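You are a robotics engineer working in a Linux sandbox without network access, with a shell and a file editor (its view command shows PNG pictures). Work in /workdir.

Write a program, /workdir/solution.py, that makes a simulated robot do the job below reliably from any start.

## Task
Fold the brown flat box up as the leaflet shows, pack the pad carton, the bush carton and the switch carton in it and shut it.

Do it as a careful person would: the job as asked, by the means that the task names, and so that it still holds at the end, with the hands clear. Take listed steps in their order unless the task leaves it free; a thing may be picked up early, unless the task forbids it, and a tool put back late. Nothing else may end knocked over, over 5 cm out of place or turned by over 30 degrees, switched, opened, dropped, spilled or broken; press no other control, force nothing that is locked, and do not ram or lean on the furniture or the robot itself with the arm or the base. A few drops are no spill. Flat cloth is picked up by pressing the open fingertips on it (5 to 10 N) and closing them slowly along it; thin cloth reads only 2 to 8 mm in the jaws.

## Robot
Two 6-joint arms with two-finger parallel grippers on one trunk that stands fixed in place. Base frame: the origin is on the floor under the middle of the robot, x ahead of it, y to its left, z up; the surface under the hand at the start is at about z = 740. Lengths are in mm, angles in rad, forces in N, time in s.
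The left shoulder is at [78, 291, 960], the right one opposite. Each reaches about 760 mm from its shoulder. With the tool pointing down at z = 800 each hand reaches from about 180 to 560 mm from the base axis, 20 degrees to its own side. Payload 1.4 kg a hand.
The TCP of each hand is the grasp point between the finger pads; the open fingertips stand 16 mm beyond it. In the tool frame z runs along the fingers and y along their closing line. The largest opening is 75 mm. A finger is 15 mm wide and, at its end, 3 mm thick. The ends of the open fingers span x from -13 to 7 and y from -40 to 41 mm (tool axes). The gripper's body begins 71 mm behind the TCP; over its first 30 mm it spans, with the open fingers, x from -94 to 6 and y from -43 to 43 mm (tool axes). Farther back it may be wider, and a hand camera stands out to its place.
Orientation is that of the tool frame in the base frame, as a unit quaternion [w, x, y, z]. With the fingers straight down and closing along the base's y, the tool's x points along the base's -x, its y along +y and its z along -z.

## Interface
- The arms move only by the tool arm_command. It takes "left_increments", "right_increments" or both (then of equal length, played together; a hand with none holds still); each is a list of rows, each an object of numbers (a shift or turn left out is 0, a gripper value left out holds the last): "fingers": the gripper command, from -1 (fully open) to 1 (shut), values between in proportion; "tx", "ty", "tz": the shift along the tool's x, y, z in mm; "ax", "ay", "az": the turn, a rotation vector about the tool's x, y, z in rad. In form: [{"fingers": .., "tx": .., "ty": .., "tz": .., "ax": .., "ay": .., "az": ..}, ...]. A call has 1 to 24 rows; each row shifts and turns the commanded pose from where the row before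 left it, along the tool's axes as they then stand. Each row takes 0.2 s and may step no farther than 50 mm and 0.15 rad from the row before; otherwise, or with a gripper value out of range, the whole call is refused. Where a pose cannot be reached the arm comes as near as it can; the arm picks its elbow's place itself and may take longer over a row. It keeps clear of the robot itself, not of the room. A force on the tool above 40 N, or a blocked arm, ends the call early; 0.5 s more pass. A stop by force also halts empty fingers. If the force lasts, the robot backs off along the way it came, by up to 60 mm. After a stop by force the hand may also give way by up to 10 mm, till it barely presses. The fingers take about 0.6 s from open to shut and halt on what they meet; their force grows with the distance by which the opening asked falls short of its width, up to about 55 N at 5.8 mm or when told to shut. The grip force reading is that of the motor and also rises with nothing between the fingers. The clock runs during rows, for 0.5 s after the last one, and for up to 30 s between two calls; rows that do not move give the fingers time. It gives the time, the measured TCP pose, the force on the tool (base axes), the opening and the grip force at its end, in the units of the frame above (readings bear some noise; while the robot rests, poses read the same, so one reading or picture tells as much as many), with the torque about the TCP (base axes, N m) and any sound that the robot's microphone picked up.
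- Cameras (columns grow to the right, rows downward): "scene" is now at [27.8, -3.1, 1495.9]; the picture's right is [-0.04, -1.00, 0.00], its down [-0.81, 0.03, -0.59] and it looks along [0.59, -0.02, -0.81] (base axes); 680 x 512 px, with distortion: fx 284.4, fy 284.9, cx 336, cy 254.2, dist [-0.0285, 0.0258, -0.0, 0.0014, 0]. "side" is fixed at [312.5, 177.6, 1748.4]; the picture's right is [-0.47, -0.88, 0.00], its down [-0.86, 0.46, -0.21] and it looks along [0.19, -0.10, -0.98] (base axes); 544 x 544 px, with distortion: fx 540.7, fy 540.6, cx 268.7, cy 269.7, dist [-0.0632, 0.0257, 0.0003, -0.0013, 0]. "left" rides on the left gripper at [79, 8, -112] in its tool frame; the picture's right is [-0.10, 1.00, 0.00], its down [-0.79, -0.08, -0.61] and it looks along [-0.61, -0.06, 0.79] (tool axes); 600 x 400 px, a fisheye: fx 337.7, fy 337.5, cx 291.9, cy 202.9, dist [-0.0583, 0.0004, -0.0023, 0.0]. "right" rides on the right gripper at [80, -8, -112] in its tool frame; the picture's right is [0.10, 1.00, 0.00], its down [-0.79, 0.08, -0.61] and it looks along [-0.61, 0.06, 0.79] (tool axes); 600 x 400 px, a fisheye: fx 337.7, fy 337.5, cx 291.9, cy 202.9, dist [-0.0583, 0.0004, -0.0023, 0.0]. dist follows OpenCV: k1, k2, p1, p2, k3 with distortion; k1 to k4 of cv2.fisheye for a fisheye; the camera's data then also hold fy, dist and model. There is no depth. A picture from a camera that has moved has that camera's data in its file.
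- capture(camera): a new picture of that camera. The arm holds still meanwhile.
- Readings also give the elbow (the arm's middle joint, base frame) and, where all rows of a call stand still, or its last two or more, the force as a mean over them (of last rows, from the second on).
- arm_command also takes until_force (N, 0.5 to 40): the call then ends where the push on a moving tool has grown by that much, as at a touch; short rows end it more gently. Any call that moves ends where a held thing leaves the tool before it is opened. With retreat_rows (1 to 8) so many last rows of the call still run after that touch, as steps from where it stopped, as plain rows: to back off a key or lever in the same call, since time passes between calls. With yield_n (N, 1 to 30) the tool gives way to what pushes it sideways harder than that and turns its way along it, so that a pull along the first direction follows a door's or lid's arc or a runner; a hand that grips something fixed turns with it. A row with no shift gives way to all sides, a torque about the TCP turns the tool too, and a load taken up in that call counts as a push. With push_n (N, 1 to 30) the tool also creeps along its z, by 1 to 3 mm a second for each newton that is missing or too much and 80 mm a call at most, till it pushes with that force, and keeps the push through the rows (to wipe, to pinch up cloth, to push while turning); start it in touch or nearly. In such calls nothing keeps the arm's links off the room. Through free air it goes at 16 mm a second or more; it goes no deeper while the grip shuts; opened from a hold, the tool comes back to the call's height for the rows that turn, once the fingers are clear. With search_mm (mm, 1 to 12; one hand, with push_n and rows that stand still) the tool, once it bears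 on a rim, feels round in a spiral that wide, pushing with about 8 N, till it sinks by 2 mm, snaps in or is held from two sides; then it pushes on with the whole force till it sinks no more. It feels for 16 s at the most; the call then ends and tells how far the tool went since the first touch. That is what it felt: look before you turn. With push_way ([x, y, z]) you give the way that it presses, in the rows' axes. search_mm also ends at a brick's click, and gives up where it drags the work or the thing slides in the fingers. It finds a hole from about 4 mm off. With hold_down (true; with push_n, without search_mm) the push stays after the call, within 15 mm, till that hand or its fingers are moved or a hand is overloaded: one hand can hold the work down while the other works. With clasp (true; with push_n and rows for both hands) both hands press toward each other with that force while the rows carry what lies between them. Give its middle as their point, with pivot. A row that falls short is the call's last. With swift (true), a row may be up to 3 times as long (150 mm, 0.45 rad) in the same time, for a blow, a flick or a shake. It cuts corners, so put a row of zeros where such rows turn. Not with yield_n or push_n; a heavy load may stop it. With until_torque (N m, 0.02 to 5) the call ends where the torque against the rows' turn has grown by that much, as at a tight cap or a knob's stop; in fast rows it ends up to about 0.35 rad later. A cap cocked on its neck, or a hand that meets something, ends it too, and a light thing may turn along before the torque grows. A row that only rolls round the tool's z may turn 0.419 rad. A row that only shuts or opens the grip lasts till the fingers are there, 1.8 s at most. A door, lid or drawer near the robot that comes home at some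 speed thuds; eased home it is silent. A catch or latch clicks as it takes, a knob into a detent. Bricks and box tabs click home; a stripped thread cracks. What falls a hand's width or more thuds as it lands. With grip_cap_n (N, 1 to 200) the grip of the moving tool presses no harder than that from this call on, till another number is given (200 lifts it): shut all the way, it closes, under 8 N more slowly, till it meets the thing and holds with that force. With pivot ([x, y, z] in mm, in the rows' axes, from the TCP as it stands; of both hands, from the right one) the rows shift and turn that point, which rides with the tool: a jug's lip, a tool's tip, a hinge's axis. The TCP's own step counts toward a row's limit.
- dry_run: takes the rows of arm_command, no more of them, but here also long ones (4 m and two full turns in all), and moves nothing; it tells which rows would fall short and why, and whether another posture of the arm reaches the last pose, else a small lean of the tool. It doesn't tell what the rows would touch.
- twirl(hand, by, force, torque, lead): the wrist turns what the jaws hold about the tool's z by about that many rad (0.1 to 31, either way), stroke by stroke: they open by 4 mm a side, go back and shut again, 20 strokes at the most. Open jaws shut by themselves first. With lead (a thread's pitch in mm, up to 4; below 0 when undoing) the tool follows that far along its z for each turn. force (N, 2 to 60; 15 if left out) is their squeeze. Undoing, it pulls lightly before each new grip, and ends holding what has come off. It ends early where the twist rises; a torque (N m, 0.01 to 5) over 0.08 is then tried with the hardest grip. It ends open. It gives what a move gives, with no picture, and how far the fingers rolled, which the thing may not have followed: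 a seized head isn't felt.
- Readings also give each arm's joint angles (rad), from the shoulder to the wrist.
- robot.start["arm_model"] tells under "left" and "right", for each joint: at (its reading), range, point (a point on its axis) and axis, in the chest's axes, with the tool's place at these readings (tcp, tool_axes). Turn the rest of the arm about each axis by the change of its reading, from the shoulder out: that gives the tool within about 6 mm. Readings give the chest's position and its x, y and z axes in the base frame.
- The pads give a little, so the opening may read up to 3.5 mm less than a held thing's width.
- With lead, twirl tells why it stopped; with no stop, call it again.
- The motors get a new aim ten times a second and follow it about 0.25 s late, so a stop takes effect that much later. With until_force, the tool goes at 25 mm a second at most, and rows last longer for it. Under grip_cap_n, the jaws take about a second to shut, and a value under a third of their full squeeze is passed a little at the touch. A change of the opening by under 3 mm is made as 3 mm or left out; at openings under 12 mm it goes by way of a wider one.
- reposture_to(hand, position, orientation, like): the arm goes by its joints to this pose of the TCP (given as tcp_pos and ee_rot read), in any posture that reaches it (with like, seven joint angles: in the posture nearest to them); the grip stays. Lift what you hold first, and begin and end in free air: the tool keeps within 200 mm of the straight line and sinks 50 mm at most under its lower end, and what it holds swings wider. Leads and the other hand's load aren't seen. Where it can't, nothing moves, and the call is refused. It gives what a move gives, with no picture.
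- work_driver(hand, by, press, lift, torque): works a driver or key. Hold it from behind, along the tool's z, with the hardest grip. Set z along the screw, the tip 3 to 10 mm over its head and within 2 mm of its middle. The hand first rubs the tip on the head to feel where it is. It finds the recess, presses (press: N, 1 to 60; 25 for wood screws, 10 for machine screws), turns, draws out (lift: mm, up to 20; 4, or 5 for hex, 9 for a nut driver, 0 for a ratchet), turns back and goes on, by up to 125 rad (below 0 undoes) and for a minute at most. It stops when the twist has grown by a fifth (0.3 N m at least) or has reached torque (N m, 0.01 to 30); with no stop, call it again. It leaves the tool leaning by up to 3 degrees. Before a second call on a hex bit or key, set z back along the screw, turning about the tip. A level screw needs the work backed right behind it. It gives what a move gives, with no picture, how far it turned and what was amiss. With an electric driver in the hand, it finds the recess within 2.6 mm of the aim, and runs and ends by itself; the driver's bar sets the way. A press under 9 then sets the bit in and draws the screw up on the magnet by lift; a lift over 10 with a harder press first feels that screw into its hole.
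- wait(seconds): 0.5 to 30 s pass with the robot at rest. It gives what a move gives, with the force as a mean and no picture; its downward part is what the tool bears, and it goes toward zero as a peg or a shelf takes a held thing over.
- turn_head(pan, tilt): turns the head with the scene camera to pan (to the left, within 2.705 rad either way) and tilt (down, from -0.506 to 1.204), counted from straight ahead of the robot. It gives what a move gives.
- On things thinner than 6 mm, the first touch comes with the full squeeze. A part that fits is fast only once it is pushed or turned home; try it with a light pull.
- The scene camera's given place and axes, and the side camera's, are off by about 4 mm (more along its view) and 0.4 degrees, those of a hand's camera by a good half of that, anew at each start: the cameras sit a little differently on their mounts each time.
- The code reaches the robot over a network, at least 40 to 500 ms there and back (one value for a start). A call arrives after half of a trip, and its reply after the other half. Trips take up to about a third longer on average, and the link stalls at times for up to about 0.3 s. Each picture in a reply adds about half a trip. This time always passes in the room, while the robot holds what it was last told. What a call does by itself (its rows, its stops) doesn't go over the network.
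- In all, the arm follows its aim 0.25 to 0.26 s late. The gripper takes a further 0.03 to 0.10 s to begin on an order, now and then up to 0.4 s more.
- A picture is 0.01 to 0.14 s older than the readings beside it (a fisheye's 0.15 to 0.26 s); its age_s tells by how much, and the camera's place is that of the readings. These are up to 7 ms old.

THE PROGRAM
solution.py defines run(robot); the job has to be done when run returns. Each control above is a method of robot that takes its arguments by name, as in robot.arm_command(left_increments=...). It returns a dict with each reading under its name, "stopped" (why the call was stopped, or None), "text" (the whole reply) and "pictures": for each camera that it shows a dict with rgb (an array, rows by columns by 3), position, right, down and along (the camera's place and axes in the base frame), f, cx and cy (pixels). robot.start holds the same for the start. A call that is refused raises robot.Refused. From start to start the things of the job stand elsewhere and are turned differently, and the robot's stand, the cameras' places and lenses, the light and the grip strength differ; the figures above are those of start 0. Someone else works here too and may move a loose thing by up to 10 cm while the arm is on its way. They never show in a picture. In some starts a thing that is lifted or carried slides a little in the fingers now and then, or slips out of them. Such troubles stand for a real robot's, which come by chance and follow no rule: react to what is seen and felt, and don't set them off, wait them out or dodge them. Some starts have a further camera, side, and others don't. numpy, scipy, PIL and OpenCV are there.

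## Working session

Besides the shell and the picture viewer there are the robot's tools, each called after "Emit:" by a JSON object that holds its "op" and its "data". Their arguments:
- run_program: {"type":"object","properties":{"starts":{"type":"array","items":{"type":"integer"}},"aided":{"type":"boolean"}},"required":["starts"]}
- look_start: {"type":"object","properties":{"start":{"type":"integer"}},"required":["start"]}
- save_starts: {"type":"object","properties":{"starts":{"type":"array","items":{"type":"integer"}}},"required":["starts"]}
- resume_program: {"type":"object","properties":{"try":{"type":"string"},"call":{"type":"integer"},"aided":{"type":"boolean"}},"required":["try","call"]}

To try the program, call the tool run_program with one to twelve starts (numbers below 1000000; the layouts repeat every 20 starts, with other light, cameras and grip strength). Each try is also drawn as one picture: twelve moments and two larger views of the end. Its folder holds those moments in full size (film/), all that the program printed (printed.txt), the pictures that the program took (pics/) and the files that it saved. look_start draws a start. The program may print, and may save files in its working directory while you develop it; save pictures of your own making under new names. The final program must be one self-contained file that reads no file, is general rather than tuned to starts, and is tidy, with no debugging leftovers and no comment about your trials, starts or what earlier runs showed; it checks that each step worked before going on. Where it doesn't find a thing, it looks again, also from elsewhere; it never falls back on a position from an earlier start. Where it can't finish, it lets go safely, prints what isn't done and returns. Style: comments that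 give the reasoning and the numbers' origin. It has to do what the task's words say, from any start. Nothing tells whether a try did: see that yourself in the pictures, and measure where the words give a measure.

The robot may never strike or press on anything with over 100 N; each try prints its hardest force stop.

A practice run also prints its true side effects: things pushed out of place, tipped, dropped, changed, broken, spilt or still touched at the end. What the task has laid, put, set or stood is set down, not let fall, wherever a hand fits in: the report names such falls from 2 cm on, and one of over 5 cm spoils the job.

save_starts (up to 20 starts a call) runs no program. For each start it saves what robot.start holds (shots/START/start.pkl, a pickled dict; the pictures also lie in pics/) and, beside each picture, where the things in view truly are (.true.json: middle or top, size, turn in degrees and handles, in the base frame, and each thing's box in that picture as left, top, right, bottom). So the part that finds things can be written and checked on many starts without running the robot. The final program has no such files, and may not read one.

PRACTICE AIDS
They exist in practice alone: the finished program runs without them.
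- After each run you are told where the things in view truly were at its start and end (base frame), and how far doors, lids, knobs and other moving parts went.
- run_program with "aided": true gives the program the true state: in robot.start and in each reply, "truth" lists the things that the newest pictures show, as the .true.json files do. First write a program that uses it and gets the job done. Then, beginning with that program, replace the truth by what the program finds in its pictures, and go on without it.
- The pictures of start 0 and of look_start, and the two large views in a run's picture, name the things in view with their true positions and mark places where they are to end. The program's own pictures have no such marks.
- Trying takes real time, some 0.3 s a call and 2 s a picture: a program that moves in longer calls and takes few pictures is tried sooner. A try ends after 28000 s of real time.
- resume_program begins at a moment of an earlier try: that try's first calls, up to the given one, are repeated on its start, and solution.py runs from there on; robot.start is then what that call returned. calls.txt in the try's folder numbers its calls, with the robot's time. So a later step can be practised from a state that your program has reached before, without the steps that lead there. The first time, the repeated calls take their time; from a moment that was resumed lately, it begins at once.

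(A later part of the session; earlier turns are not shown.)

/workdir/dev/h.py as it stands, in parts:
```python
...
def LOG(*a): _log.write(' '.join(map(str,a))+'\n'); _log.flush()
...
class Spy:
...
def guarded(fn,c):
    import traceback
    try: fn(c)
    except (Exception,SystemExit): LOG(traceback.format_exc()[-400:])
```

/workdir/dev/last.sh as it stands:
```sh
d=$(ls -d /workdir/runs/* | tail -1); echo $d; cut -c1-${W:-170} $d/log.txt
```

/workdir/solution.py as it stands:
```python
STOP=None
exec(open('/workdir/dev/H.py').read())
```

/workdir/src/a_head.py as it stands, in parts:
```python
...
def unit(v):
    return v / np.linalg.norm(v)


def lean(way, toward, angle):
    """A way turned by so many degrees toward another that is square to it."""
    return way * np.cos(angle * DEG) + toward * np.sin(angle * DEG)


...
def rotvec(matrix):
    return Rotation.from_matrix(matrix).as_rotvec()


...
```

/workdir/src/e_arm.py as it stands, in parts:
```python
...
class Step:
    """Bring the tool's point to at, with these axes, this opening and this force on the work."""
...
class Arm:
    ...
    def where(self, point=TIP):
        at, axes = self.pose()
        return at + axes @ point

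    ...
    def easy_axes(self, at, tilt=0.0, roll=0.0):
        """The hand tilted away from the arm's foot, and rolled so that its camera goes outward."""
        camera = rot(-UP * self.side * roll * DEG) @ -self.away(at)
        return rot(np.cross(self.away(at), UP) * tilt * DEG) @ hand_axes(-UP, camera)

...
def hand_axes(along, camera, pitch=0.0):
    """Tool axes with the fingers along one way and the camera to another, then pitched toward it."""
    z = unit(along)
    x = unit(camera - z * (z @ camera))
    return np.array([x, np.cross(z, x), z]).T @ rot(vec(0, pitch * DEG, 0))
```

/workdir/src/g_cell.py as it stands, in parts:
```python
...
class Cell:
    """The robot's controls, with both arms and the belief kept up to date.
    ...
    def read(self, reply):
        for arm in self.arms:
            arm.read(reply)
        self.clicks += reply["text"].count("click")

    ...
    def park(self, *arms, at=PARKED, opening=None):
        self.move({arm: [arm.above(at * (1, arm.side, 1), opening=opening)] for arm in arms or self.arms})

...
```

Emit:
{"op": "run_program", "data": {"starts": [13,19,11,0,8], "aided": true}}

```text
start 13: the program ran to its end; ended at 629 s after 329 calls; force stops 0; side effects: none; picture: runs/089_start13/film.png
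truly, at the start (base frame, mm): brown flat box middle [374.0, 34.0, 741.0], turned 172.0 degrees; pad carton middle [377.0, 341.0, 748.0], turned -11.0 degrees; brown flat box inside top [374.0, 32.0, 743.0], turned 172.0 degrees; bush carton middle [601.0, -307.0, 750.0], turned 54.0 degrees; switch carton middle [410.0, -372.0, 751.0], turned -56.0 degrees; brown flat box lid flap middle [335.0, -240.0, 741.0], turned to 0.0 degrees (shut 90.0, open 0.0); brown flat box lid middle [348.0, -153.0, 741.0], turned to -0.0 degrees (shut 90.0, open 0.0); brown flat box right side middle [248.0, 52.0, 741.0], turned to 0.0 degrees (shut 90.0, open 0.0); brown flat box right lid wing middle [232.0, -140.0, 741.0], turned to 0.0 degrees (shut 90.0, open 0.0); brown flat box right front ear middle [262.0, 148.0, 741.0], turned to -0.0 degrees (shut 90.0, open 0.0); brown flat box left lid wing middle [462.0, -173.0, 741.0], turned to 0.0 degrees (shut 90.0, open 0.0); brown flat box right back ear middle [235.0, -44.0, 741.0], turned to 0.0 degrees (shut 90.0, open 0.0); brown flat box back wall middle [360.0, -62.0, 741.0], turned to -0.0 degrees (shut 90.0, open 0.0); brown flat box front wall middle [388.0, 130.0, 741.0], turned to -0.0 degrees (shut 90.0, open 0.0); brown flat box wall top middle [392.0, 159.0, 741.0], turned to -0.0 degrees (shut 90.0, open 0.0); brown flat box inner wall middle [396.0, 187.0, 741.0], turned to -0.0 degrees (shut 90.0, open 0.0)
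truly, at the end (base frame, mm): brown flat box middle [363.0, -5.0, 742.0], turned 177.0 degrees; pad carton middle [377.0, 341.0, 748.0], turned -11.0 degrees; brown flat box inside top [363.0, -6.0, 743.0], turned 177.0 degrees; bush carton middle [601.0, -307.0, 750.0], turned 54.0 degrees; switch carton middle [407.0, -391.0, 751.0], turned -57.0 degrees; brown flat box lid flap middle [349.0, -281.0, 742.0], turned to 0.0 degrees (shut 90.0, open 0.0); brown flat box lid middle [354.0, -194.0, 741.0], turned to 0.0 degrees (shut 90.0, open 0.0); brown flat box right lid wing middle [237.0, -191.0, 742.0], turned to 0.1 degrees (shut 90.0, open 0.0); brown flat box inner wall middle [370.0, 150.0, 741.0], turned to 0.1 degrees (shut 90.0, open 0.0); brown flat box left lid wing middle [469.0, -202.0, 742.0], turned to 0.1 degrees (shut 90.0, open 0.0); brown flat box wall top middle [369.0, 121.0, 742.0], turned to -0.1 degrees (shut 90.0, open 0.0); brown flat box front wall middle [368.0, 93.0, 742.0], turned to 0.0 degrees (shut 90.0, open 0.0); brown flat box back wall middle [358.0, -102.0, 741.0], turned to 0.0 degrees (shut 90.0, open 0.0); brown flat box right front ear middle [292.0, 66.0, 769.0], turned to 92.9 degrees (shut 90.0, open 0.0); brown flat box right back ear middle [285.0, -68.0, 769.0], turned to 93.0 degrees (shut 90.0, open 0.0); brown flat box left back ear middle [432.0, -78.0, 766.0], turned to 86.3 degrees (shut 90.0, open 0.0)
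truly, parts that move: brown flat box lid flap turns from 90 (shut) to 0 (open) degrees: 0 at the start, -0.1 to 0.2 on the way, 0 at the end; brown flat box lid turns from 90 (shut) to 0 (open) degrees: -0 at the start, -0.3 to 4.8 on the way, 0 at the end; brown flat box right side turns from 90 (shut) to 0 (open) degrees: 0 at the start, -0.1 to 145 on the way, 86.5 at the end; brown flat box right lid wing turns from 90 (shut) to 0 (open) degrees: 0 at the start, 0 to 0.1 on the way, 0.1 at the end; brown flat box right front ear turns from 90 (shut) to 0 (open) degrees: -0 at the start, -24.6 to 165.8 on the way, 92.9 at the end; brown flat box left lid wing turns from 90 (shut) to 0 (open) degrees: 0 at the start, 0 to 0.1 on the way, 0.1 at the end; brown flat box right back ear turns from 90 (shut) to 0 (open) degrees: 0 at the start, -24.6 to 166.8 on the way, 93 at the end; brown flat box back wall turns from 90 (shut) to 0 (open) degrees: -0 at the start, -6.6 to 1.4 on the way, 0 at the end
fold up the near side: stopped in row 1 (left hand): the arm was blocked (hand on something outside); the commanded pose is now the measured one
fold in the back ears: the box is not where it was
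fold in the back ears: the right hand shut on nothing
fold in the back ears: the right hand shut on nothing

start 19: the program ran to its end; ended at 803 s after 425 calls; force stops 0; side effects: none; picture: runs/089_start19/film.png
truly, at the start (base frame, mm): brown flat box middle [362.0, 166.0, 741.0], turned 152.0 degrees; pad carton middle [419.0, 461.0, 748.0], turned -111.0 degrees; brown flat box inside top [361.0, 165.0, 743.0], turned 152.0 degrees; bush carton middle [380.0, -187.0, 750.0], turned 165.0 degrees; switch carton middle [464.0, -70.0, 751.0], turned -70.0 degrees; brown flat box lid middle [273.0, -1.0, 741.0], turned to -0.0 degrees (shut 90.0, open 0.0); brown flat box lid flap middle [232.0, -78.0, 741.0], turned to 0.0 degrees (shut 90.0, open 0.0); brown flat box left lid wing middle [374.0, -58.0, 741.0], turned to 0.0 degrees (shut 90.0, open 0.0); brown flat box back wall middle [316.0, 80.0, 741.0], turned to -0.0 degrees (shut 90.0, open 0.0); brown flat box right lid wing middle [169.0, 51.0, 741.0], turned to 0.0 degrees (shut 90.0, open 0.0); brown flat box left back ear middle [429.0, 21.0, 741.0], turned to 0.0 degrees (shut 90.0, open 0.0); brown flat box front wall middle [408.0, 252.0, 741.0], turned to -0.0 degrees (shut 90.0, open 0.0); brown flat box right side middle [250.0, 226.0, 741.0], turned to 0.0 degrees (shut 90.0, open 0.0); brown flat box right back ear middle [204.0, 140.0, 741.0], turned to 0.0 degrees (shut 90.0, open 0.0); brown flat box right front ear middle [296.0, 312.0, 741.0], turned to -0.0 degrees (shut 90.0, open 0.0); brown flat box wall top middle [421.0, 277.0, 741.0], turned to -0.0 degrees (shut 90.0, open 0.0)
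truly, at the end (base frame, mm): brown flat box middle [363.0, -8.0, 741.0], turned 180.0 degrees; pad carton middle [419.0, 461.0, 748.0], turned -111.0 degrees; brown flat box inside top [363.0, -10.0, 743.0], turned 180.0 degrees; bush carton middle [421.0, -391.0, 750.0], turned 164.0 degrees; switch carton middle [317.0, -390.0, 751.0], turned -72.0 degrees; brown flat box lid flap middle [362.0, -285.0, 742.0], turned to -0.0 degrees (shut 90.0, open 0.0); brown flat box right lid wing middle [246.0, -200.0, 742.0], turned to 0.1 degrees (shut 90.0, open 0.0); brown flat box lid middle [363.0, -197.0, 742.0], turned to 0.0 degrees (shut 90.0, open 0.0); brown flat box left lid wing middle [479.0, -201.0, 742.0], turned to 0.1 degrees (shut 90.0, open 0.0); brown flat box wall top middle [364.0, 110.0, 767.0], turned to 57.4 degrees (shut 90.0, open 0.0); brown flat box inner wall middle [364.0, 90.0, 784.0], turned to 63.1 degrees (shut 90.0, open 0.0); brown flat box back wall middle [363.0, -105.0, 741.0], turned to 0.0 degrees (shut 90.0, open 0.0); brown flat box front wall middle [364.0, 87.0, 753.0], turned to 25.4 degrees (shut 90.0, open 0.0); brown flat box right back ear middle [290.0, -76.0, 767.0], turned to 89.8 degrees (shut 90.0, open 0.0); brown flat box right front ear middle [291.0, 57.0, 767.0], turned to 97.7 degrees (shut 90.0, open 0.0); brown flat box left back ear middle [437.0, -76.0, 768.0], turned to 90.5 degrees (shut 90.0, open 0.0)
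truly, parts that move: brown flat box lid turns from 90 (shut) to 0 (open) degrees: -0 at the start, -0.1 to 0.7 on the way, 0 at the end; brown flat box lid flap turns from 90 (shut) to 0 (open) degrees: 0 at the start, -0.1 to 0.1 on the way, -0 at the end; brown flat box left lid wing turns from 90 (shut) to 0 (open) degrees: 0 at the start, 0 to 0.2 on the way, 0.1 at the end; brown flat box back wall turns from 90 (shut) to 0 (open) degrees: -0 at the start, -1 to 2 on the way, 0 at the end; brown flat box right lid wing turns from 90 (shut) to 0 (open) degrees: 0 at the start, 0 to 0.2 on the way, 0.1 at the end; brown flat box left back ear turns from 90 (shut) to 0 (open) degrees: 0 at the start, -31.7 to 154.9 on the way, 90.5 at the end; brown flat box front wall turns from 90 (shut) to 0 (open) degrees: -0 at the start, -7 to 90.6 on the way, 25.4 at the end; brown flat box right side turns from 90 (shut) to 0 (open) degrees: 0 at the start, 0 to 151.5 on the way, 90 at the end
roll the front wall over: the left hand shut on nothing
roll the front wall over: the left hand shut on nothing
roll the front wall over: the edge keeps slipping off the finger

start 11: the program ran to its end; ended at 443 s after 257 calls; force stops 0; side effects: none; picture: runs/089_start11/film.png
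truly, at the start (base frame, mm): brown flat box middle [356.0, 7.0, 741.0], turned 39.0 degrees; pad carton middle [311.0, 376.0, 748.0], turned 164.0 degrees; brown flat box inside top [355.0, 8.0, 743.0], turned 39.0 degrees; bush carton middle [397.0, -226.0, 750.0], turned -14.0 degrees; switch carton middle [510.0, -332.0, 751.0], turned 177.0 degrees; brown flat box left front ear middle [320.0, -149.0, 741.0], turned to -0.0 degrees (shut 90.0, open 0.0); brown flat box inner wall middle [454.0, -113.0, 741.0], turned to -0.0 degrees (shut 90.0, open 0.0); brown flat box back wall middle [295.0, 82.0, 741.0], turned to -0.0 degrees (shut 90.0, open 0.0); brown flat box wall top middle [436.0, -91.0, 741.0], turned to -0.0 degrees (shut 90.0, open 0.0); brown flat box front wall middle [418.0, -68.0, 741.0], turned to -0.0 degrees (shut 90.0, open 0.0); brown flat box left side middle [258.0, -74.0, 741.0], turned to 0.0 degrees (shut 90.0, open 0.0); brown flat box lid middle [236.0, 153.0, 741.0], turned to -0.0 degrees (shut 90.0, open 0.0); brown flat box right back ear middle [393.0, 162.0, 741.0], turned to 0.0 degrees (shut 90.0, open 0.0); brown flat box right lid wing middle [324.0, 229.0, 741.0], turned to 0.0 degrees (shut 90.0, open 0.0); brown flat box right side middle [455.0, 87.0, 741.0], turned to 0.0 degrees (shut 90.0, open 0.0); brown flat box left back ear middle [197.0, 1.0, 741.0], turned to 0.0 degrees (shut 90.0, open 0.0)
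truly, at the end (base frame, mm): brown flat box middle [389.0, -28.0, 741.0], turned 0.0 degrees; pad carton middle [311.0, 376.0, 748.0], turned 164.0 degrees; brown flat box inside top [389.0, -26.0, 743.0], turned 0.0 degrees; bush carton middle [399.0, -290.0, 750.0], turned -14.0 degrees; switch carton middle [510.0, -332.0, 751.0], turned 177.0 degrees; brown flat box lid flap middle [387.0, 249.0, 742.0], turned to -0.0 degrees (shut 90.0, open 0.0); brown flat box inner wall middle [389.0, -183.0, 742.0], turned to 0.1 degrees (shut 90.0, open 0.0); brown flat box left lid wing middle [272.0, 164.0, 742.0], turned to 0.3 degrees (shut 90.0, open 0.0); brown flat box wall top middle [389.0, -154.0, 742.0], turned to -0.1 degrees (shut 90.0, open 0.0); brown flat box lid middle [388.0, 161.0, 742.0], turned to 0.0 degrees (shut 90.0, open 0.0); brown flat box left front ear middle [262.0, -126.0, 742.0], turned to 0.1 degrees (shut 90.0, open 0.0); brown flat box front wall middle [389.0, -125.0, 742.0], turned to 0.0 degrees (shut 90.0, open 0.0); brown flat box right lid wing middle [504.0, 165.0, 742.0], turned to 0.3 degrees (shut 90.0, open 0.0); brown flat box right front ear middle [506.0, -121.0, 767.0], turned to -32.5 degrees (shut 90.0, open 0.0); brown flat box left back ear middle [261.0, 68.0, 742.0], turned to 0.2 degrees (shut 90.0, open 0.0); brown flat box back wall middle [388.0, 69.0, 741.0], turned to 0.0 degrees (shut 90.0, open 0.0)
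truly, parts that move: brown flat box left front ear turns from 90 (shut) to 0 (open) degrees: -0 at the start, -0 to 0.1 on the way, 0.1 at the end; brown flat box inner wall turns from 90 (shut) to 0 (open) degrees: -0 at the start, -0 to 0.3 on the way, 0.1 at the end; brown flat box back wall turns from 90 (shut) to 0 (open) degrees: -0 at the start, -0 to 0.2 on the way, 0 at the end; brown flat box wall top turns from 90 (shut) to 0 (open) degrees: -0 at the start, -0.2 to -0 on the way, -0.1 at the end; brown flat box front wall turns from 90 (shut) to 0 (open) degrees: -0 at the start, -0 to 0.1 on the way, 0 at the end; brown flat box left side turns from 90 (shut) to 0 (open) degrees: 0 at the start, -0.1 to 6.7 on the way, 0 at the end; brown flat box lid turns from 90 (shut) to 0 (open) degrees: -0 at the start, -0.2 to -0 on the way, 0 at the end; brown flat box right back ear turns from 90 (shut) to 0 (open) degrees: 0 at the start, -68.4 to 0.2 on the way, -32.4 at the end
fold up the near side: stopped in row 1 (right hand): the arm was blocked (hand on something outside); the commanded pose is now the measured one
fold up the near side: the edge keeps slipping off the finger
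fold up the near side: the edge keeps slipping off the finger

start 0: the program ran to its end; ended at 423 s after 233 calls; force stops 0; side effects: none; picture: runs/089_start0/film.png
truly, at the start (base frame, mm): brown flat box middle [474.0, 96.0, 741.0], turned 164.0 degrees; pad carton middle [552.0, 339.0, 748.0], turned -108.0 degrees; brown flat box inside top [473.0, 95.0, 743.0], turned 164.0 degrees; bush carton middle [488.0, -307.0, 750.0], turned 61.0 degrees; switch carton middle [596.0, -232.0, 751.0], turned -68.0 degrees; brown flat box right lid wing middle [309.0, -57.0, 741.0], turned to 0.0 degrees (shut 90.0, open 0.0); brown flat box lid flap middle [398.0, -170.0, 741.0], turned to 0.0 degrees (shut 90.0, open 0.0); brown flat box lid middle [422.0, -86.0, 741.0], turned to -0.0 degrees (shut 90.0, open 0.0); brown flat box right side middle [351.0, 131.0, 741.0], turned to 0.0 degrees (shut 90.0, open 0.0); brown flat box right front ear middle [378.0, 225.0, 741.0], turned to -0.0 degrees (shut 90.0, open 0.0); brown flat box right back ear middle [325.0, 38.0, 741.0], turned to 0.0 degrees (shut 90.0, open 0.0); brown flat box back wall middle [447.0, 3.0, 741.0], turned to -0.0 degrees (shut 90.0, open 0.0); brown flat box left lid wing middle [533.0, -121.0, 741.0], turned to 0.0 degrees (shut 90.0, open 0.0); brown flat box front wall middle [500.0, 190.0, 741.0], turned to -0.0 degrees (shut 90.0, open 0.0); brown flat box wall top middle [508.0, 218.0, 741.0], turned to -0.0 degrees (shut 90.0, open 0.0); brown flat box inner wall middle [516.0, 245.0, 741.0], turned to -0.0 degrees (shut 90.0, open 0.0)
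truly, at the end (base frame, mm): brown flat box middle [467.0, 31.0, 741.0], turned -179.0 degrees; pad carton middle [552.0, 339.0, 748.0], turned -108.0 degrees; brown flat box inside top [467.0, 29.0, 743.0], turned -179.0 degrees; bush carton middle [490.0, -382.0, 750.0], turned 62.0 degrees; switch carton middle [393.0, -395.0, 751.0], turned -97.0 degrees; brown flat box lid flap middle [471.0, -246.0, 742.0], turned to -0.0 degrees (shut 90.0, open 0.0); brown flat box right lid wing middle [354.0, -163.0, 742.0], turned to 0.1 degrees (shut 90.0, open 0.0); brown flat box inner wall middle [465.0, 186.0, 742.0], turned to 0.1 degrees (shut 90.0, open 0.0); brown flat box right front ear middle [338.0, 127.0, 742.0], turned to 0.1 degrees (shut 90.0, open 0.0); brown flat box wall top middle [465.0, 157.0, 742.0], turned to -0.1 degrees (shut 90.0, open 0.0); brown flat box lid middle [470.0, -158.0, 742.0], turned to 0.0 degrees (shut 90.0, open 0.0); brown flat box front wall middle [465.0, 128.0, 742.0], turned to 0.1 degrees (shut 90.0, open 0.0); brown flat box right back ear middle [341.0, -68.0, 742.0], turned to 0.3 degrees (shut 90.0, open 0.0)
truly, parts that move: brown flat box right lid wing turns from 90 (shut) to 0 (open) degrees: 0 at the start, 0 to 0.1 on the way, 0.1 at the end; brown flat box lid flap turns from 90 (shut) to 0 (open) degrees: 0 at the start, -0.1 to 0 on the way, -0 at the end; brown flat box lid turns from 90 (shut) to 0 (open) degrees: -0 at the start, -0.2 to -0 on the way, 0 at the end; brown flat box right side turns from 90 (shut) to 0 (open) degrees: 0 at the start, -0.1 to 3.9 on the way, 0 at the end; brown flat box right front ear turns from 90 (shut) to 0 (open) degrees: -0 at the start, -0 to 0.1 on the way, 0.1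 at the end; brown flat box right back ear turns from 90 (shut) to 0 (open) degrees: 0 at the start, 0 to 0.3 on the way, 0.3 at the end; brown flat box back wall turns from 90 (shut) to 0 (open) degrees: -0 at the start, -0 to 0.2 on the way, 0 at the end; brown flat box left lid wing turns from 90 (shut) to 0 (open) degrees: 0 at the start, 0 to 0.2 on the way, 0.2 at the end
fold up the near side: stopped in row 1 (left hand): the arm was blocked (hand on something outside); the commanded pose is now the measured one
fold up the near side: stopped in row 1 (left hand): the arm was blocked (hand on something outside); the commanded pose is now the measured one
fold up the near side: the edge keeps slipping off the finger

start 8: the program ran to its end; ended at 391 s after 224 calls; force stops 0; side effects: none; picture: runs/089_start8/film.png
truly, at the start (base frame, mm): brown flat box middle [375.0, -43.0, 741.0], turned 166.0 degrees; pad carton middle [607.0, 274.0, 748.0], turned -127.0 degrees; brown flat box inside top [374.0, -45.0, 743.0], turned 166.0 degrees; bush carton middle [419.0, -402.0, 750.0], turned -11.0 degrees; switch carton middle [446.0, -513.0, 751.0], turned 72.0 degrees; brown flat box right front ear middle [275.0, 82.0, 741.0], turned to -0.0 degrees (shut 90.0, open 0.0); brown flat box right side middle [251.0, -13.0, 741.0], turned to 0.0 degrees (shut 90.0, open 0.0); brown flat box lid middle [330.0, -227.0, 741.0], turned to -0.0 degrees (shut 90.0, open 0.0); brown flat box lid flap middle [309.0, -312.0, 741.0], turned to 0.0 degrees (shut 90.0, open 0.0); brown flat box front wall middle [398.0, 51.0, 741.0], turned to -0.0 degrees (shut 90.0, open 0.0); brown flat box wall top middle [405.0, 79.0, 741.0], turned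 to -0.0 degrees (shut 90.0, open 0.0); brown flat box right lid wing middle [216.0, -202.0, 741.0], turned to 0.0 degrees (shut 90.0, open 0.0); brown flat box inner wall middle [411.0, 107.0, 741.0], turned to -0.0 degrees (shut 90.0, open 0.0); brown flat box right back ear middle [228.0, -107.0, 741.0], turned to 0.0 degrees (shut 90.0, open 0.0); brown flat box back wall middle [352.0, -138.0, 741.0], turned to -0.0 degrees (shut 90.0, open 0.0); brown flat box left lid wing middle [442.0, -258.0, 741.0], turned to 0.0 degrees (shut 90.0, open 0.0)
truly, at the end (base frame, mm): brown flat box middle [414.0, 32.0, 741.0], turned -179.0 degrees; pad carton middle [607.0, 274.0, 748.0], turned -127.0 degrees; brown flat box inside top [415.0, 31.0, 743.0], turned -179.0 degrees; bush carton middle [419.0, -402.0, 750.0], turned -11.0 degrees; switch carton middle [446.0, -513.0, 751.0], turned 72.0 degrees; brown flat box lid flap middle [418.0, -244.0, 742.0], turned to -0.0 degrees (shut 90.0, open 0.0); brown flat box inner wall middle [413.0, 187.0, 742.0], turned to 0.1 degrees (shut 90.0, open 0.0); brown flat box right lid wing middle [300.0, -161.0, 742.0], turned to 0.1 degrees (shut 90.0, open 0.0); brown flat box wall top middle [413.0, 159.0, 742.0], turned to -0.1 degrees (shut 90.0, open 0.0); brown flat box right front ear middle [286.0, 128.0, 742.0], turned to 0.1 degrees (shut 90.0, open 0.0); brown flat box lid middle [417.0, -157.0, 742.0], turned to 0.0 degrees (shut 90.0, open 0.0); brown flat box front wall middle [413.0, 130.0, 742.0], turned to 0.1 degrees (shut 90.0, open 0.0); brown flat box left lid wing middle [533.0, -159.0, 742.0], turned to 0.1 degrees (shut 90.0, open 0.0); brown flat box left front ear middle [533.0, 123.0, 769.0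], turned to -43.2 degrees (shut 90.0, open 0.0); brown flat box right back ear middle [289.0, -66.0, 742.0], turned to 0.3 degrees (shut 90.0, open 0.0); brown flat box back wall middle [416.0, -65.0, 741.0], turned to 0.0 degrees (shut 90.0, open 0.0)
truly, parts that move: brown flat box right front ear turns from 90 (shut) to 0 (open) degrees: -0 at the start, -0 to 0.1 on the way, 0.1 at the end; brown flat box right side turns from 90 (shut) to 0 (open) degrees: 0 at the start, -0.1 to 5.1 on the way, 0 at the end; brown flat box lid turns from 90 (shut) to 0 (open) degrees: -0 at the start, -0.2 to -0 on the way, 0 at the end; brown flat box lid flap turns from 90 (shut) to 0 (open) degrees: 0 at the start, 0 to 0 on the way, -0 at the end; brown flat box front wall turns from 90 (shut) to 0 (open) degrees: -0 at the start, -0 to 0.1 on the way, 0.1 at the end; brown flat box wall top turns from 90 (shut) to 0 (open) degrees: -0 at the start, -0.1 to -0 on the way, -0.1 at the end; brown flat box right lid wing turns from 90 (shut) to 0 (open) degrees: 0 at the start, 0 to 0.1 on the way, 0.1 at the end; brown flat box inner wall turns from 90 (shut) to 0 (open) degrees: -0 at the start, -0 to 0.2 on the way, 0.1 at the end
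fold up the near side: stopped in row 1 (left hand): the arm was blocked (hand on something outside); the commanded pose is now the measured one
fold up the near side: stopped in row 1 (left hand): the arm was blocked (hand on something outside); the commanded pose is now the measured one
fold up the near side: the edge keeps slipping off the finger
```

```bash
cd /workdir && awk '/^== 5/,0' runs/089_start8/log.txt | grep -v "drag:" | cut -c1-150 | head -60
```

```text
== 5 fold up the near side call 96 t 163.1 real 253
   fit p98 0 dbox [-1.4 -0. ] 0.2
   fit p99 154 dbox [-1.3 -0.3] 0.1
   fit p105 164 dbox [-4.4 -2.1] 0.1
   fit p106 199 dbox [-3.5 -0.4] 0.4
fold_side:62 f e[2,1,-2] o0 F[0,1,-1] #107 
__init__:85 b e[-1,-1,4] o50 F[1,0,1] #109 
flick:157 f e[1,-1,0] o50 F[0,0,1] #110 
   fit p111 90 dbox [-0.6 -0.5] 0.6
touch_bench:111 f e[5,-5,3] o50 F[2,-3,13] #112 
press:91 b e[2,0,2] o50 F[-1,2,21] #113 box [409, 32, 741] -179.0 t0 
lift:138 f e[-1,-8,-1] o50 F[5,-3,1] #114 
lift:142 f e[-1,-8,-2] o50 F[2,-1,0] #115 
lift:142 f e[-1,-8,-2] o50 F[5,-2,-2] #116 
lift:142 f e[-1,-8,-2] o50 F[3,-1,-1] #117 box [409, 31, 741] -179.0 t0 
lift:142 f e[-1,-9,-4] o50 F[4,-3,-2] #118 s+=2
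lift:142 f e[-12,6,4] o50 F[1,0,-3] #119 box [409, 31, 741] -178.0 t0 
lift:144 f e[1,-5,-4] o50 F[0,1,-2] #120 
flick:157 f e[1,-2,0] o50 F[0,-1,2] #121 
   fit p122 84 dbox [0.3 1.1] -0.2
touch_bench:111 f e[3,-5,2] o50 F[0,-2,10] #123 
press:91 b e[2,-1,3] o50 F[0,0,20] #124 
lift:138 f e[-1,-8,-1] o50 F[5,-1,1] #125 
lift:142 f e[-1,-8,-2] o50 F[4,0,-2] #126 
lift:142 f e[-1,-9,-2] o50 F[4,-2,-1] #127 
lift:142 f e[-1,-9,-2] o50 F[5,-1,-1] #128 
lift:142 f e[-1,-9,-4] o50 F[4,-3,-3] #129 
   ! 130 stopped in row 1 (left hand): the arm was blocked (hand on something outside); the commanded pose is now the measured one
lift:142 f e[3,-6,-2] o50 F[0,0,0] #130 box [410, 31, 741] -178.0 t0 
PRINT fold up the near side: stopped in row 1 (left hand): the arm was blocked (hand on something outside); the commanded pose is now the measured one
back_off:102 f e[-3,0,1] o70 F[1,-1,-2] #131 
back_off:102 b e[6,-2,-11] o70 F[-3,-1,1] #132 box [413, 31, 742] -178.0 t0 
back_off:104 f e[2,0,-3] o70 F[2,1,-1] b e[-1,0,15] o70 F[3,-1,-2] #133 
sights:143 f e[2,0,-3] o70 F[1,1,-1] b e[-1,0,15] o70 F[2,-1,-1] #134 
   fit p135 283 dbox [-1.6  0.2] 0.2
sights:152 f e[-1,1,-1] o75 F[0,-2,0] #136 
sights:154 f e[5,2,-4] o75 F[3,2,-2] #138 
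sights:152 b e[4,0,-2] o74 F[0,2,-1] #139 
sights:154 b e[5,-4,14] o74 F[3,-2,-2] #141 
   scan {'s+': (0, None)}
fold_side:62 f e[4,1,-4] o75 F[2,2,-1] #142 
__init__:85 b e[10,7,-6] o50 F[-1,0,2] #143 
flick:157 f e[-9,4,1] o50 F[-1,0,1] #144 
   fit p145 83 dbox [-0.8  0.9] 0.6 s-:98/95
touch_bench:111 f e[-8,3,4] o50 F[0,-1,7] #146 s+=-0
press:91 b e[9,7,2] o49 F[-2,1,25] #147 box [413, 31, 741] -178.0 t0 
lift:138 f e[-31,3,3] o50 F[0,-1,-1] #148 
lift:142 f e[-36,10,11] o50 F[1,0,-1] #149 
lift:144 f e[-7,0,0] o50 F[1,1,-2] #150 
flick:157 f e[-5,2,2] o50 F[0,-1,2] #151 
   fit p152 62 dbox [0.5 3.8] 0.6 s-:98/95
touch_bench:111 f e[-4,0,1] o50 F[1,-1,7] #153 
press:91 b e[10,9,2] o49 F[-1,2,24] #154 
lift:138 f e[-2,-3,-1] o50 F[6,0,0] #155 
lift:142 f e[-1,-4,-2] o50 F[4,-1,-2] #156 
lift:142 f e[-2,-4,-2] o50 F[5,-1,-2] #157 s+=2
lift:142 f e[-2,-4,-1] o50 F[7,-2,-3] #158 
lift:142 f e[-1,-4,-2] o50 F[4,-2,-4] #159 s+=5
lift:150 f e[-7,-1,-1] o50 F[-2,3,-1] #160 s+=1
flick:164 f e[-6,-2,1] o50 F[1,-2,6] #161 
```

```bash
cd /workdir && ls runs/089_start8/film; sed -n '105,132p' runs/089_start8/calls.txt | cut -c1-120; cat dev/sh.py
```

```text
00_0s.png
01_26s.png
02_56s.png
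03_74s.png
04_96s.png
05_122s.png
06_150s.png
07_186s.png
08_227s.png
09_287s.png
10_344s.png
11_391s.png
105 176.2 s capture
106 176.5 s capture
107 180.2 s arm_command
108 185.8 s arm_command
109 186.6 s arm_command
110 192.1 s arm_command
111 192.2 s capture
112 193.8 s arm_command
113 196.0 s arm_command
114 197.8 s arm_command
115 198.7 s arm_command
116 199.5 s arm_command
117 200.3 s arm_command
118 201.1 s arm_command
119 201.9 s arm_command
120 202.9 s arm_command
121 204.3 s arm_command
122 204.4 s capture
123 205.8 s arm_command
124 209.4 s arm_command
125 211.2 s arm_command
126 212.0 s arm_command
127 212.8 s arm_command
128 213.6 s arm_command
129 214.4 s arm_command
130 215.6 s arm_command
131 218.5 s arm_command
132 221.2 s arm_command
import sys,glob,numpy as np,cv2
from PIL import Image
cols,sc=int(sys.argv[1]),float(sys.argv[2]); ims=[np.array(Image.open(f).convert('RGB')) for f in sys.argv[3:]]
h=max(i.shape[0] for i in ims); w=max(i.shape[1] for i in ims); M=np.zeros((h*((len(ims)+cols-1)//cols),w*cols,3),'u1')
for k,i in enumerate(ims):
    i=i.copy(); cv2.putText(i,sys.argv[3+k].split('/')[-1][:-4],(4,22),0,.8,(255,255,0),2); M[k//cols*h:k//cols*h+i.shape[0],k%cols*w:k%cols*w+i.shape[1]]=i
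Image.fromarray(cv2.resize(M,None,fx=sc,fy=sc,interpolation=cv2.INTER_AREA)).save('/workdir/pics/m.png')
```

```bash
cd /workdir && python3 dev/sh.py 2 0.8 runs/089_start8/film/07_186s.png runs/089_start8/pics/111_left.png runs/089_start8/pics/145_left.png runs/089_start8/film/09_287s.png
```

```text
Traceback (most recent call last):
  File "/workdir/dev/sh.py", line 3, in <module>
    cols,sc=int(sys.argv[1]),float(sys.argv[2]); ims=[np.array(Image.open(f).convert('RGB')) for f in sys.argv[3:]]
                                                               ~~~~~~~~~~^^^
FileNotFoundError: [Errno 2] No such file or directory: 'runs/089_start8/pics/111_left.png'
```

View /workdir/pics/m.png

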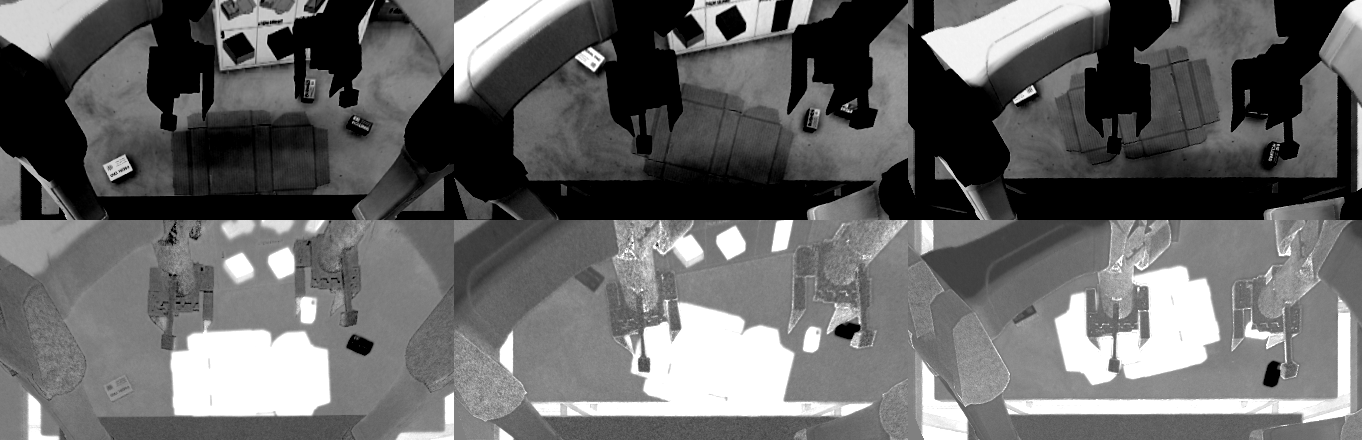

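```bash
cd /workdir && ls runs/089_start8/pics | grep png | tr '\n' ' '; grep -o "fit p[0-9]*" runs/089_start8/log.txt | tr '\n' ' ' | sed 's/fit //g'
```

```text
000_left.png 000_right.png 000_scene.png 000_side.png 003_scene.png 006_left.png 008_left.png 011_left.png 013_left.png 017_left.png 019_left.png 022_left.png 026_right.png 028_right.png 031_right.png 033_right.png 037_right.png 039_right.png 042_right.png 045_scene.png 048_left.png 049_scene.png 055_left.png 056_right.png 059_scene.png 064_left.png 102_left.png 103_scene.png 104_right.png 105_scene.png 107_scene.png 109_left.png 113_right.png 116_left.png 117_scene.png 124_left.png 125_right.png 131_left.png 143_left.png 158_scene.png 160_left.png 163_right.png 169_left.png 177_left.png 195_scene.png 197_left.png 200_right.png 204_left.png 209_left.png 210_right.png 216_left.png 223_left.png 231_left.png 238_left.png 246_left.png 256_scene.png p3 p3 p5 p7 p9 p11 p14 p16 p18 p21 p23 p25 p27 p30 p32 p34 p37 p39 p40 p45 p46 p48 p52 p85 p86 p87 p88 p90 p98 p99 p105 p106 p111 p122 p135 p145 p152 p168 p176 p181 p182 p187 p194 p201 p208 p215 
```

```bash
cd /workdir && python3 dev/sh.py 2 0.8 runs/089_start8/film/07_186s.png runs/089_start8/pics/131_left.png runs/089_start8/pics/169_left.png runs/089_start8/film/09_287s.png
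```

```text
(no output)
```

View /workdir/pics/m.png

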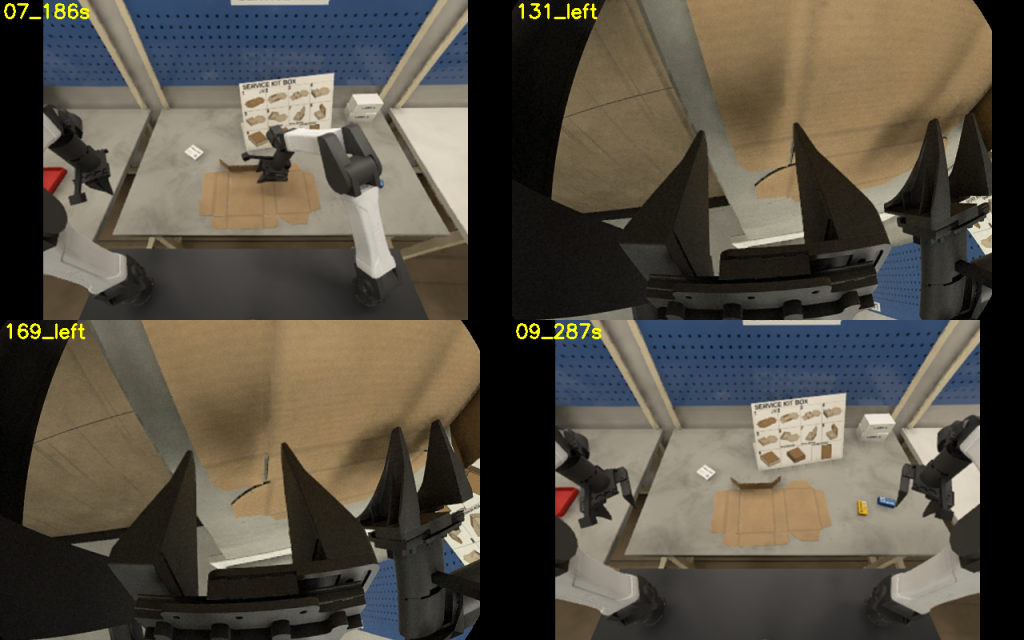

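```bash
cd /workdir && for s in 13 11 0; do echo "-- $s"; awk '/^== 5/,/^== 6/' runs/089_start$s/log.txt | grep -E "^(lift|touch|overf)|blocked" | cut -c1-62 | awk '{printf "%s\n",$0} /blocked/{exit}' | tail -14; done; echo -- 19;  awk '/^== 5/,/^== 6/' runs/089_start19/log.txt | grep -E "^(lift|touch)|blocked" | cut -c1-62; echo "-- 087"; awk '/^== 5/,/^== 6/' runs/087_start13/log.txt | grep -E "^(flick|touch)|blocked" | cut -c1-62
```

```text
-- 13
touch_bench:111 f e[1,-2,2] o50 F[1,-2,9] #127 
lift:138 f e[-2,-4,0] o50 F[5,-1,-1] #129 
lift:142 f e[-2,-5,-2] o50 F[6,-1,-2] #130 
lift:142 f e[-2,-5,-1] o50 F[5,-2,-1] #131 
lift:142 f e[-2,-5,-1] o50 F[4,-2,-1] #132 
lift:142 f e[-2,-5,-2] o50 F[5,-2,-3] #133 s+=4
lift:150 f e[1,-2,-1] o50 F[-2,1,-2] #134 s+=1
lift:138 f e[-1,-6,-1] o51 F[10,-1,-1] #136 box [387, 29, 741]
lift:142 f e[-1,-7,-4] o51 F[9,-1,-3] #137 s+=7
   ! 138 stopped in row 1 (left hand): the arm was blocked (ha
-- 11
touch_bench:111 f e[-1,-3,2] o50 F[0,-1,8] #132 
lift:138 f e[2,-4,1] o50 F[-5,-1,-1] #134 
lift:142 f e[1,-5,0] o50 F[-6,-1,-2] #135 s-=2
lift:142 f e[1,-5,-2] o50 F[-5,-1,-2] #136 
lift:142 f e[1,-5,-2] o50 F[-4,-2,-1] #137 
lift:142 f e[1,-5,-2] o50 F[-4,-2,-3] #138 
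lift:150 f e[0,-3,-2] o50 F[2,3,-2] #139 
lift:138 f e[0,-6,-1] o51 F[-11,-1,-1] #141 
lift:142 f e[0,-6,-4] o51 F[-11,0,-3] #142 box [395, -30, 741]
lift:142 f e[0,-6,-4] o51 F[-8,1,-4] #143 
   ! 144 stopped in row 1 (right hand): the arm was blocked (h
-- 0
touch_bench:111 f e[0,-2,2] o50 F[1,-2,8] #146 
lift:138 f e[-2,-6,-1] o51 F[4,-1,1] #148 
lift:142 f e[-2,-6,-3] o51 F[4,0,-1] #149 box [456, 27, 741] 1
lift:142 f e[-2,-7,-3] o51 F[5,-2,-1] #150 
lift:142 f e[-2,-7,-3] o51 F[4,-2,-2] #151 
lift:142 f e[-2,-7,-2] o51 F[5,-2,-4] #152 s+=4
   ! 153 stopped in row 1 (left hand): the arm was blocked (ha
-- 19
touch_bench:111 f e[2,-4,2] o50 F[1,-2,9] #139 
lift:138 f e[-2,-5,0] o50 F[5,-1,-1] #141 
lift:142 f e[-2,-6,-1] o50 F[5,-2,-2] #142 
lift:142 f e[-2,-6,-1] o51 F[6,-2,-1] #143 
lift:142 f e[-2,-6,-1] o51 F[5,-2,-2] #144 
lift:142 f e[-2,-6,-2] o51 F[4,-3,-3] #145 s+=3
lift:142 f e[-2,-6,-1] o51 F[4,-2,-2] #146 
lift:150 f e[3,-4,-1] o50 F[-2,1,-1] #147 s+=1
lift:138 f e[-2,-5,-1] o51 F[10,-2,0] #149 
lift:142 f e[-1,-6,-3] o51 F[8,-1,-3] #150 s+=7
lift:142 f e[0,-6,-4] o51 F[11,-1,-4] #151 box [387, 30, 741] 
lift:142 f e[0,-7,-4] o51 F[11,-1,-1] #152 s+=33
lift:142 f e[-2,-6,-2] o51 F[8,1,0] #153 s+=37
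lift:150 f e[3,-1,0] o50 F[-2,2,0] #154 s+=15
-- 087
flick:132 f e[1,-2,-1] o50 F[1,0,2] #102 
touch_bench:111 f e[1,-4,2] o50 F[1,-1,7] #104 
flick:136 f e[-1,-8,-1] o50 F[10,-1,1] #106 box [387, 29, 741]
flick:142 f e[-1,-9,-4] o50 F[9,-1,-2] #107 box [389, 29, 741]
flick:142 f e[0,-10,-5] o50 F[9,0,-3] #108 box [389, 29, 741] 
flick:142 f e[1,-10,-6] o50 F[10,-2,0] #109 s+=33
flick:142 f e[0,-10,-4] o51 F[12,-3,2] #110 box [390, 29, 741]
flick:142 f e[0,-11,-4] o51 F[12,-6,2] #111 
flick:148 f e[3,-5,-2] o50 F[0,-1,0] #112 s+=15
```

```bash
cd /workdir && cat > dev/y2.py <<'E'
exec(open('/workdir/dev/H.py').read())
def run(robot):
    global CELL
    spy=Spy(robot); spy.pics=0; CELL=c=Cell(spy); Cell.move=_move; guarded(body,c)
def body(c):
    a=c.left; c.park(c.right)
    def state(): return 'dp %.1f %s da %.3f dq %s F %.0f'%(np.linalg.norm(a.command[0]-a.reading[0]),(a.command[0]-a.reading[0]).round(),np.linalg.norm(rotvec(a.command[1].T@a.reading[1])),((a.commanded_joints-a.joints)*1000).round().astype(int),np.linalg.norm(a.felt))
    rs=Arm.restart; last=['']
    def restart(s):
        if s is a: last[0]=state()
        rs(s)
    Arm.restart=restart
    for at,axes,way in((vec(330,230,740),a.easy_axes(vec(330,230,0),0,30),-UP),(vec(330,260,740),a.easy_axes(vec(330,260,0),30,30),-UP),(vec(280,260,740),hand_axes(lean(-UP,AHEAD,6),vec(0,1,0),-30),vec(.6,0,-1)),(vec(280,260,740),hand_axes(lean(-UP,AHEAD,6),vec(0,1,0),-30),vec(0,.6,-1))):
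      for df in(.4,2.):
        c.go(a,Step(at+UP*60,axes,opening=0)); c.go(a,Step(at+UP*15,axes),Step(at,axes,force=-UP*3,speed=20)); p=a.where(); prev=''
        try:
            for f in np.arange(4,27,df): c.go(a,Step(p,axes,force=unit(way)*f)); prev=state()
            LOG('none',df,prev)
        except Trouble as e: LOG('stop',df,f,str(e)[:50],'\n  before',prev,'\n  at    ',last[0])
        c.go(a,Step(a.where(),axes),Step(at+UP*60,axes))
E
echo "exec(open('/workdir/dev/y2.py').read())" > solution.py
```

```text
(no output)
```

Emit:
{"op": "run_program", "data": {"starts": [8], "aided": true}}

```text
start 8: the program ran to its end; ended at 75 s after 84 calls; force stops 0; side effects: none; picture: runs/090_start8/film.png
truly, at the start (base frame, mm): brown flat box middle [375.0, -43.0, 741.0], turned 166.0 degrees; pad carton middle [607.0, 274.0, 748.0], turned -127.0 degrees; brown flat box inside top [374.0, -45.0, 743.0], turned 166.0 degrees; bush carton middle [419.0, -402.0, 750.0], turned -11.0 degrees; switch carton middle [446.0, -513.0, 751.0], turned 72.0 degrees; brown flat box right front ear middle [275.0, 82.0, 741.0], turned to -0.0 degrees (shut 90.0, open 0.0); brown flat box right side middle [251.0, -13.0, 741.0], turned to 0.0 degrees (shut 90.0, open 0.0); brown flat box lid middle [330.0, -227.0, 741.0], turned to -0.0 degrees (shut 90.0, open 0.0); brown flat box lid flap middle [309.0, -312.0, 741.0], turned to 0.0 degrees (shut 90.0, open 0.0); brown flat box front wall middle [398.0, 51.0, 741.0], turned to -0.0 degrees (shut 90.0, open 0.0); brown flat box wall top middle [405.0, 79.0, 741.0], turned to -0.0 degrees (shut 90.0, open 0.0); brown flat box right lid wing middle [216.0, -202.0, 741.0], turned to 0.0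 degrees (shut 90.0, open 0.0); brown flat box inner wall middle [411.0, 107.0, 741.0], turned to -0.0 degrees (shut 90.0, open 0.0); brown flat box right back ear middle [228.0, -107.0, 741.0], turned to 0.0 degrees (shut 90.0, open 0.0); brown flat box back wall middle [352.0, -138.0, 741.0], turned to -0.0 degrees (shut 90.0, open 0.0); brown flat box left lid wing middle [442.0, -258.0, 741.0], turned to 0.0 degrees (shut 90.0, open 0.0)
truly, at the end (base frame, mm): brown flat box middle [375.0, -43.0, 741.0], turned 166.0 degrees; pad carton middle [607.0, 274.0, 748.0], turned -127.0 degrees; brown flat box inside top [374.0, -45.0, 743.0], turned 166.0 degrees; bush carton middle [419.0, -402.0, 750.0], turned -11.0 degrees; switch carton middle [446.0, -513.0, 751.0], turned 72.0 degrees; brown flat box right front ear middle [275.0, 82.0, 741.0], turned to -0.0 degrees (shut 90.0, open 0.0); brown flat box inner wall middle [411.0, 107.0, 741.0], turned to -0.0 degrees (shut 90.0, open 0.0); brown flat box wall top middle [405.0, 79.0, 741.0], turned to -0.0 degrees (shut 90.0, open 0.0); brown flat box front wall middle [398.0, 51.0, 741.0], turned to -0.0 degrees (shut 90.0, open 0.0); brown flat box lid flap middle [309.0, -312.0, 741.0], turned to 0.0 degrees (shut 90.0, open 0.0); brown flat box right side middle [251.0, -13.0, 741.0], turned to 0.0 degrees (shut 90.0, open 0.0); brown flat box lid middle [330.0, -227.0, 741.0], turned to -0.0 degrees (shut 90.0, open 0.0); brown flat box left lid wing middle [442.0, -258.0, 741.0], turned to 0.0 degrees (shut 90.0, open 0.0); brown flat box left front ear middle [521.0, 21.0, 741.0], turned to -0.0 degrees (shut 90.0, open 0.0); brown flat box right lid wing middle [216.0, -202.0, 741.0], turned to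 0.0 degrees (shut 90.0, open 0.0); brown flat box back wall middle [352.0, -138.0, 741.0], turned to -0.0 degrees (shut 90.0, open 0.0)
truly, parts that move: brown flat box right front ear turns from 90 (shut) to 0 (open) degrees: -0 at the start, -0 to -0 on the way, -0 at the end; brown flat box right side turns from 90 (shut) to 0 (open) degrees: 0 at the start, 0 to 0 on the way, 0 at the end; brown flat box lid turns from 90 (shut) to 0 (open) degrees: -0 at the start, -0 to -0 on the way, -0 at the end; brown flat box lid flap turns from 90 (shut) to 0 (open) degrees: 0 at the start, 0 to 0 on the way, 0 at the end; brown flat box front wall turns from 90 (shut) to 0 (open) degrees: -0 at the start, -0 to -0 on the way, -0 at the end; brown flat box wall top turns from 90 (shut) to 0 (open) degrees: -0 at the start, -0 to -0 on the way, -0 at the end; brown flat box right lid wing turns from 90 (shut) to 0 (open) degrees: 0 at the start, 0 to 0 on the way, 0 at the end; brown flat box inner wall turns from 90 (shut) to 0 (open) degrees: -0 at the start, -0 to -0 on the way, -0 at the end
```

```bash
cd /workdir && sh dev/last.sh | grep -v "  !"
```

```text
/workdir/runs/090_start8
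none 0.4 dp 40.9 [-19.  -3. -36.] da 0.061 dq [   2  106   46 -112  -48    4] F 31
none 2.0 dp 39.9 [-18.  -3. -35.] da 0.059 dq [   2  102   46 -111  -45    2] F 29
stop 0.4 5.200000000000001 out of reach 
  before dp 28.6 [-25.   5. -13.] da 0.096 dq [-1 29 18 50 -3  5] F 7 
  at     dp 32.0 [-28.   5. -15.] da 0.108 dq [ 3 36 18 56 -4  8] F 7
Traceback (most recent call last):
  File "<string>", line 52, in guarded
  File "<string>", line 20, in body
  File "/workdir/src/g_cell.py", line 82, in go
    self.move({arm: steps}, **options)
    ~~~~~~~~~^^^^^^^^^^^^^^^^^^^^^^^^^
  File "/workdir/src/g_cell.py", line 75, in move
    raise Trouble(reply["stopped"] or "out of reach")
<run_path>.Trouble: out of reach
```

```bash
cd /workdir && python3 - <<'E'
s=open('dev/y2.py').read()
a=s.index("    for at,axes,way in"); b=s.index("      for df in")
s=s[:a]+"""    near=hand_axes(lean(-UP,AHEAD,6),vec(0,1,0),-30)
    for at,axes,way in((vec(500,130,740),a.easy_axes(vec(500,130,0),30,30),-UP),(vec(290,0,743),near,vec(.3,0,-1)),(vec(290,0,743),near,vec(0,.3,-1)),(vec(290,0,743),near,vec(0,-.3,-1)),(vec(500,130,740),a.easy_axes(vec(500,130,0),0,30),vec(0,-.5,-1))):
"""+s[b:]
s=s.replace("c.go(a,Step(a.where(),axes),Step(at+UP*60,axes))","c.go(a,Step(a.where()+UP*5,axes),Step(at+UP*60,axes))").replace("(.4,2.)","(.5,2.5)")
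open('dev/y2.py','w').write(s)
E
```

```text
(no output)
```

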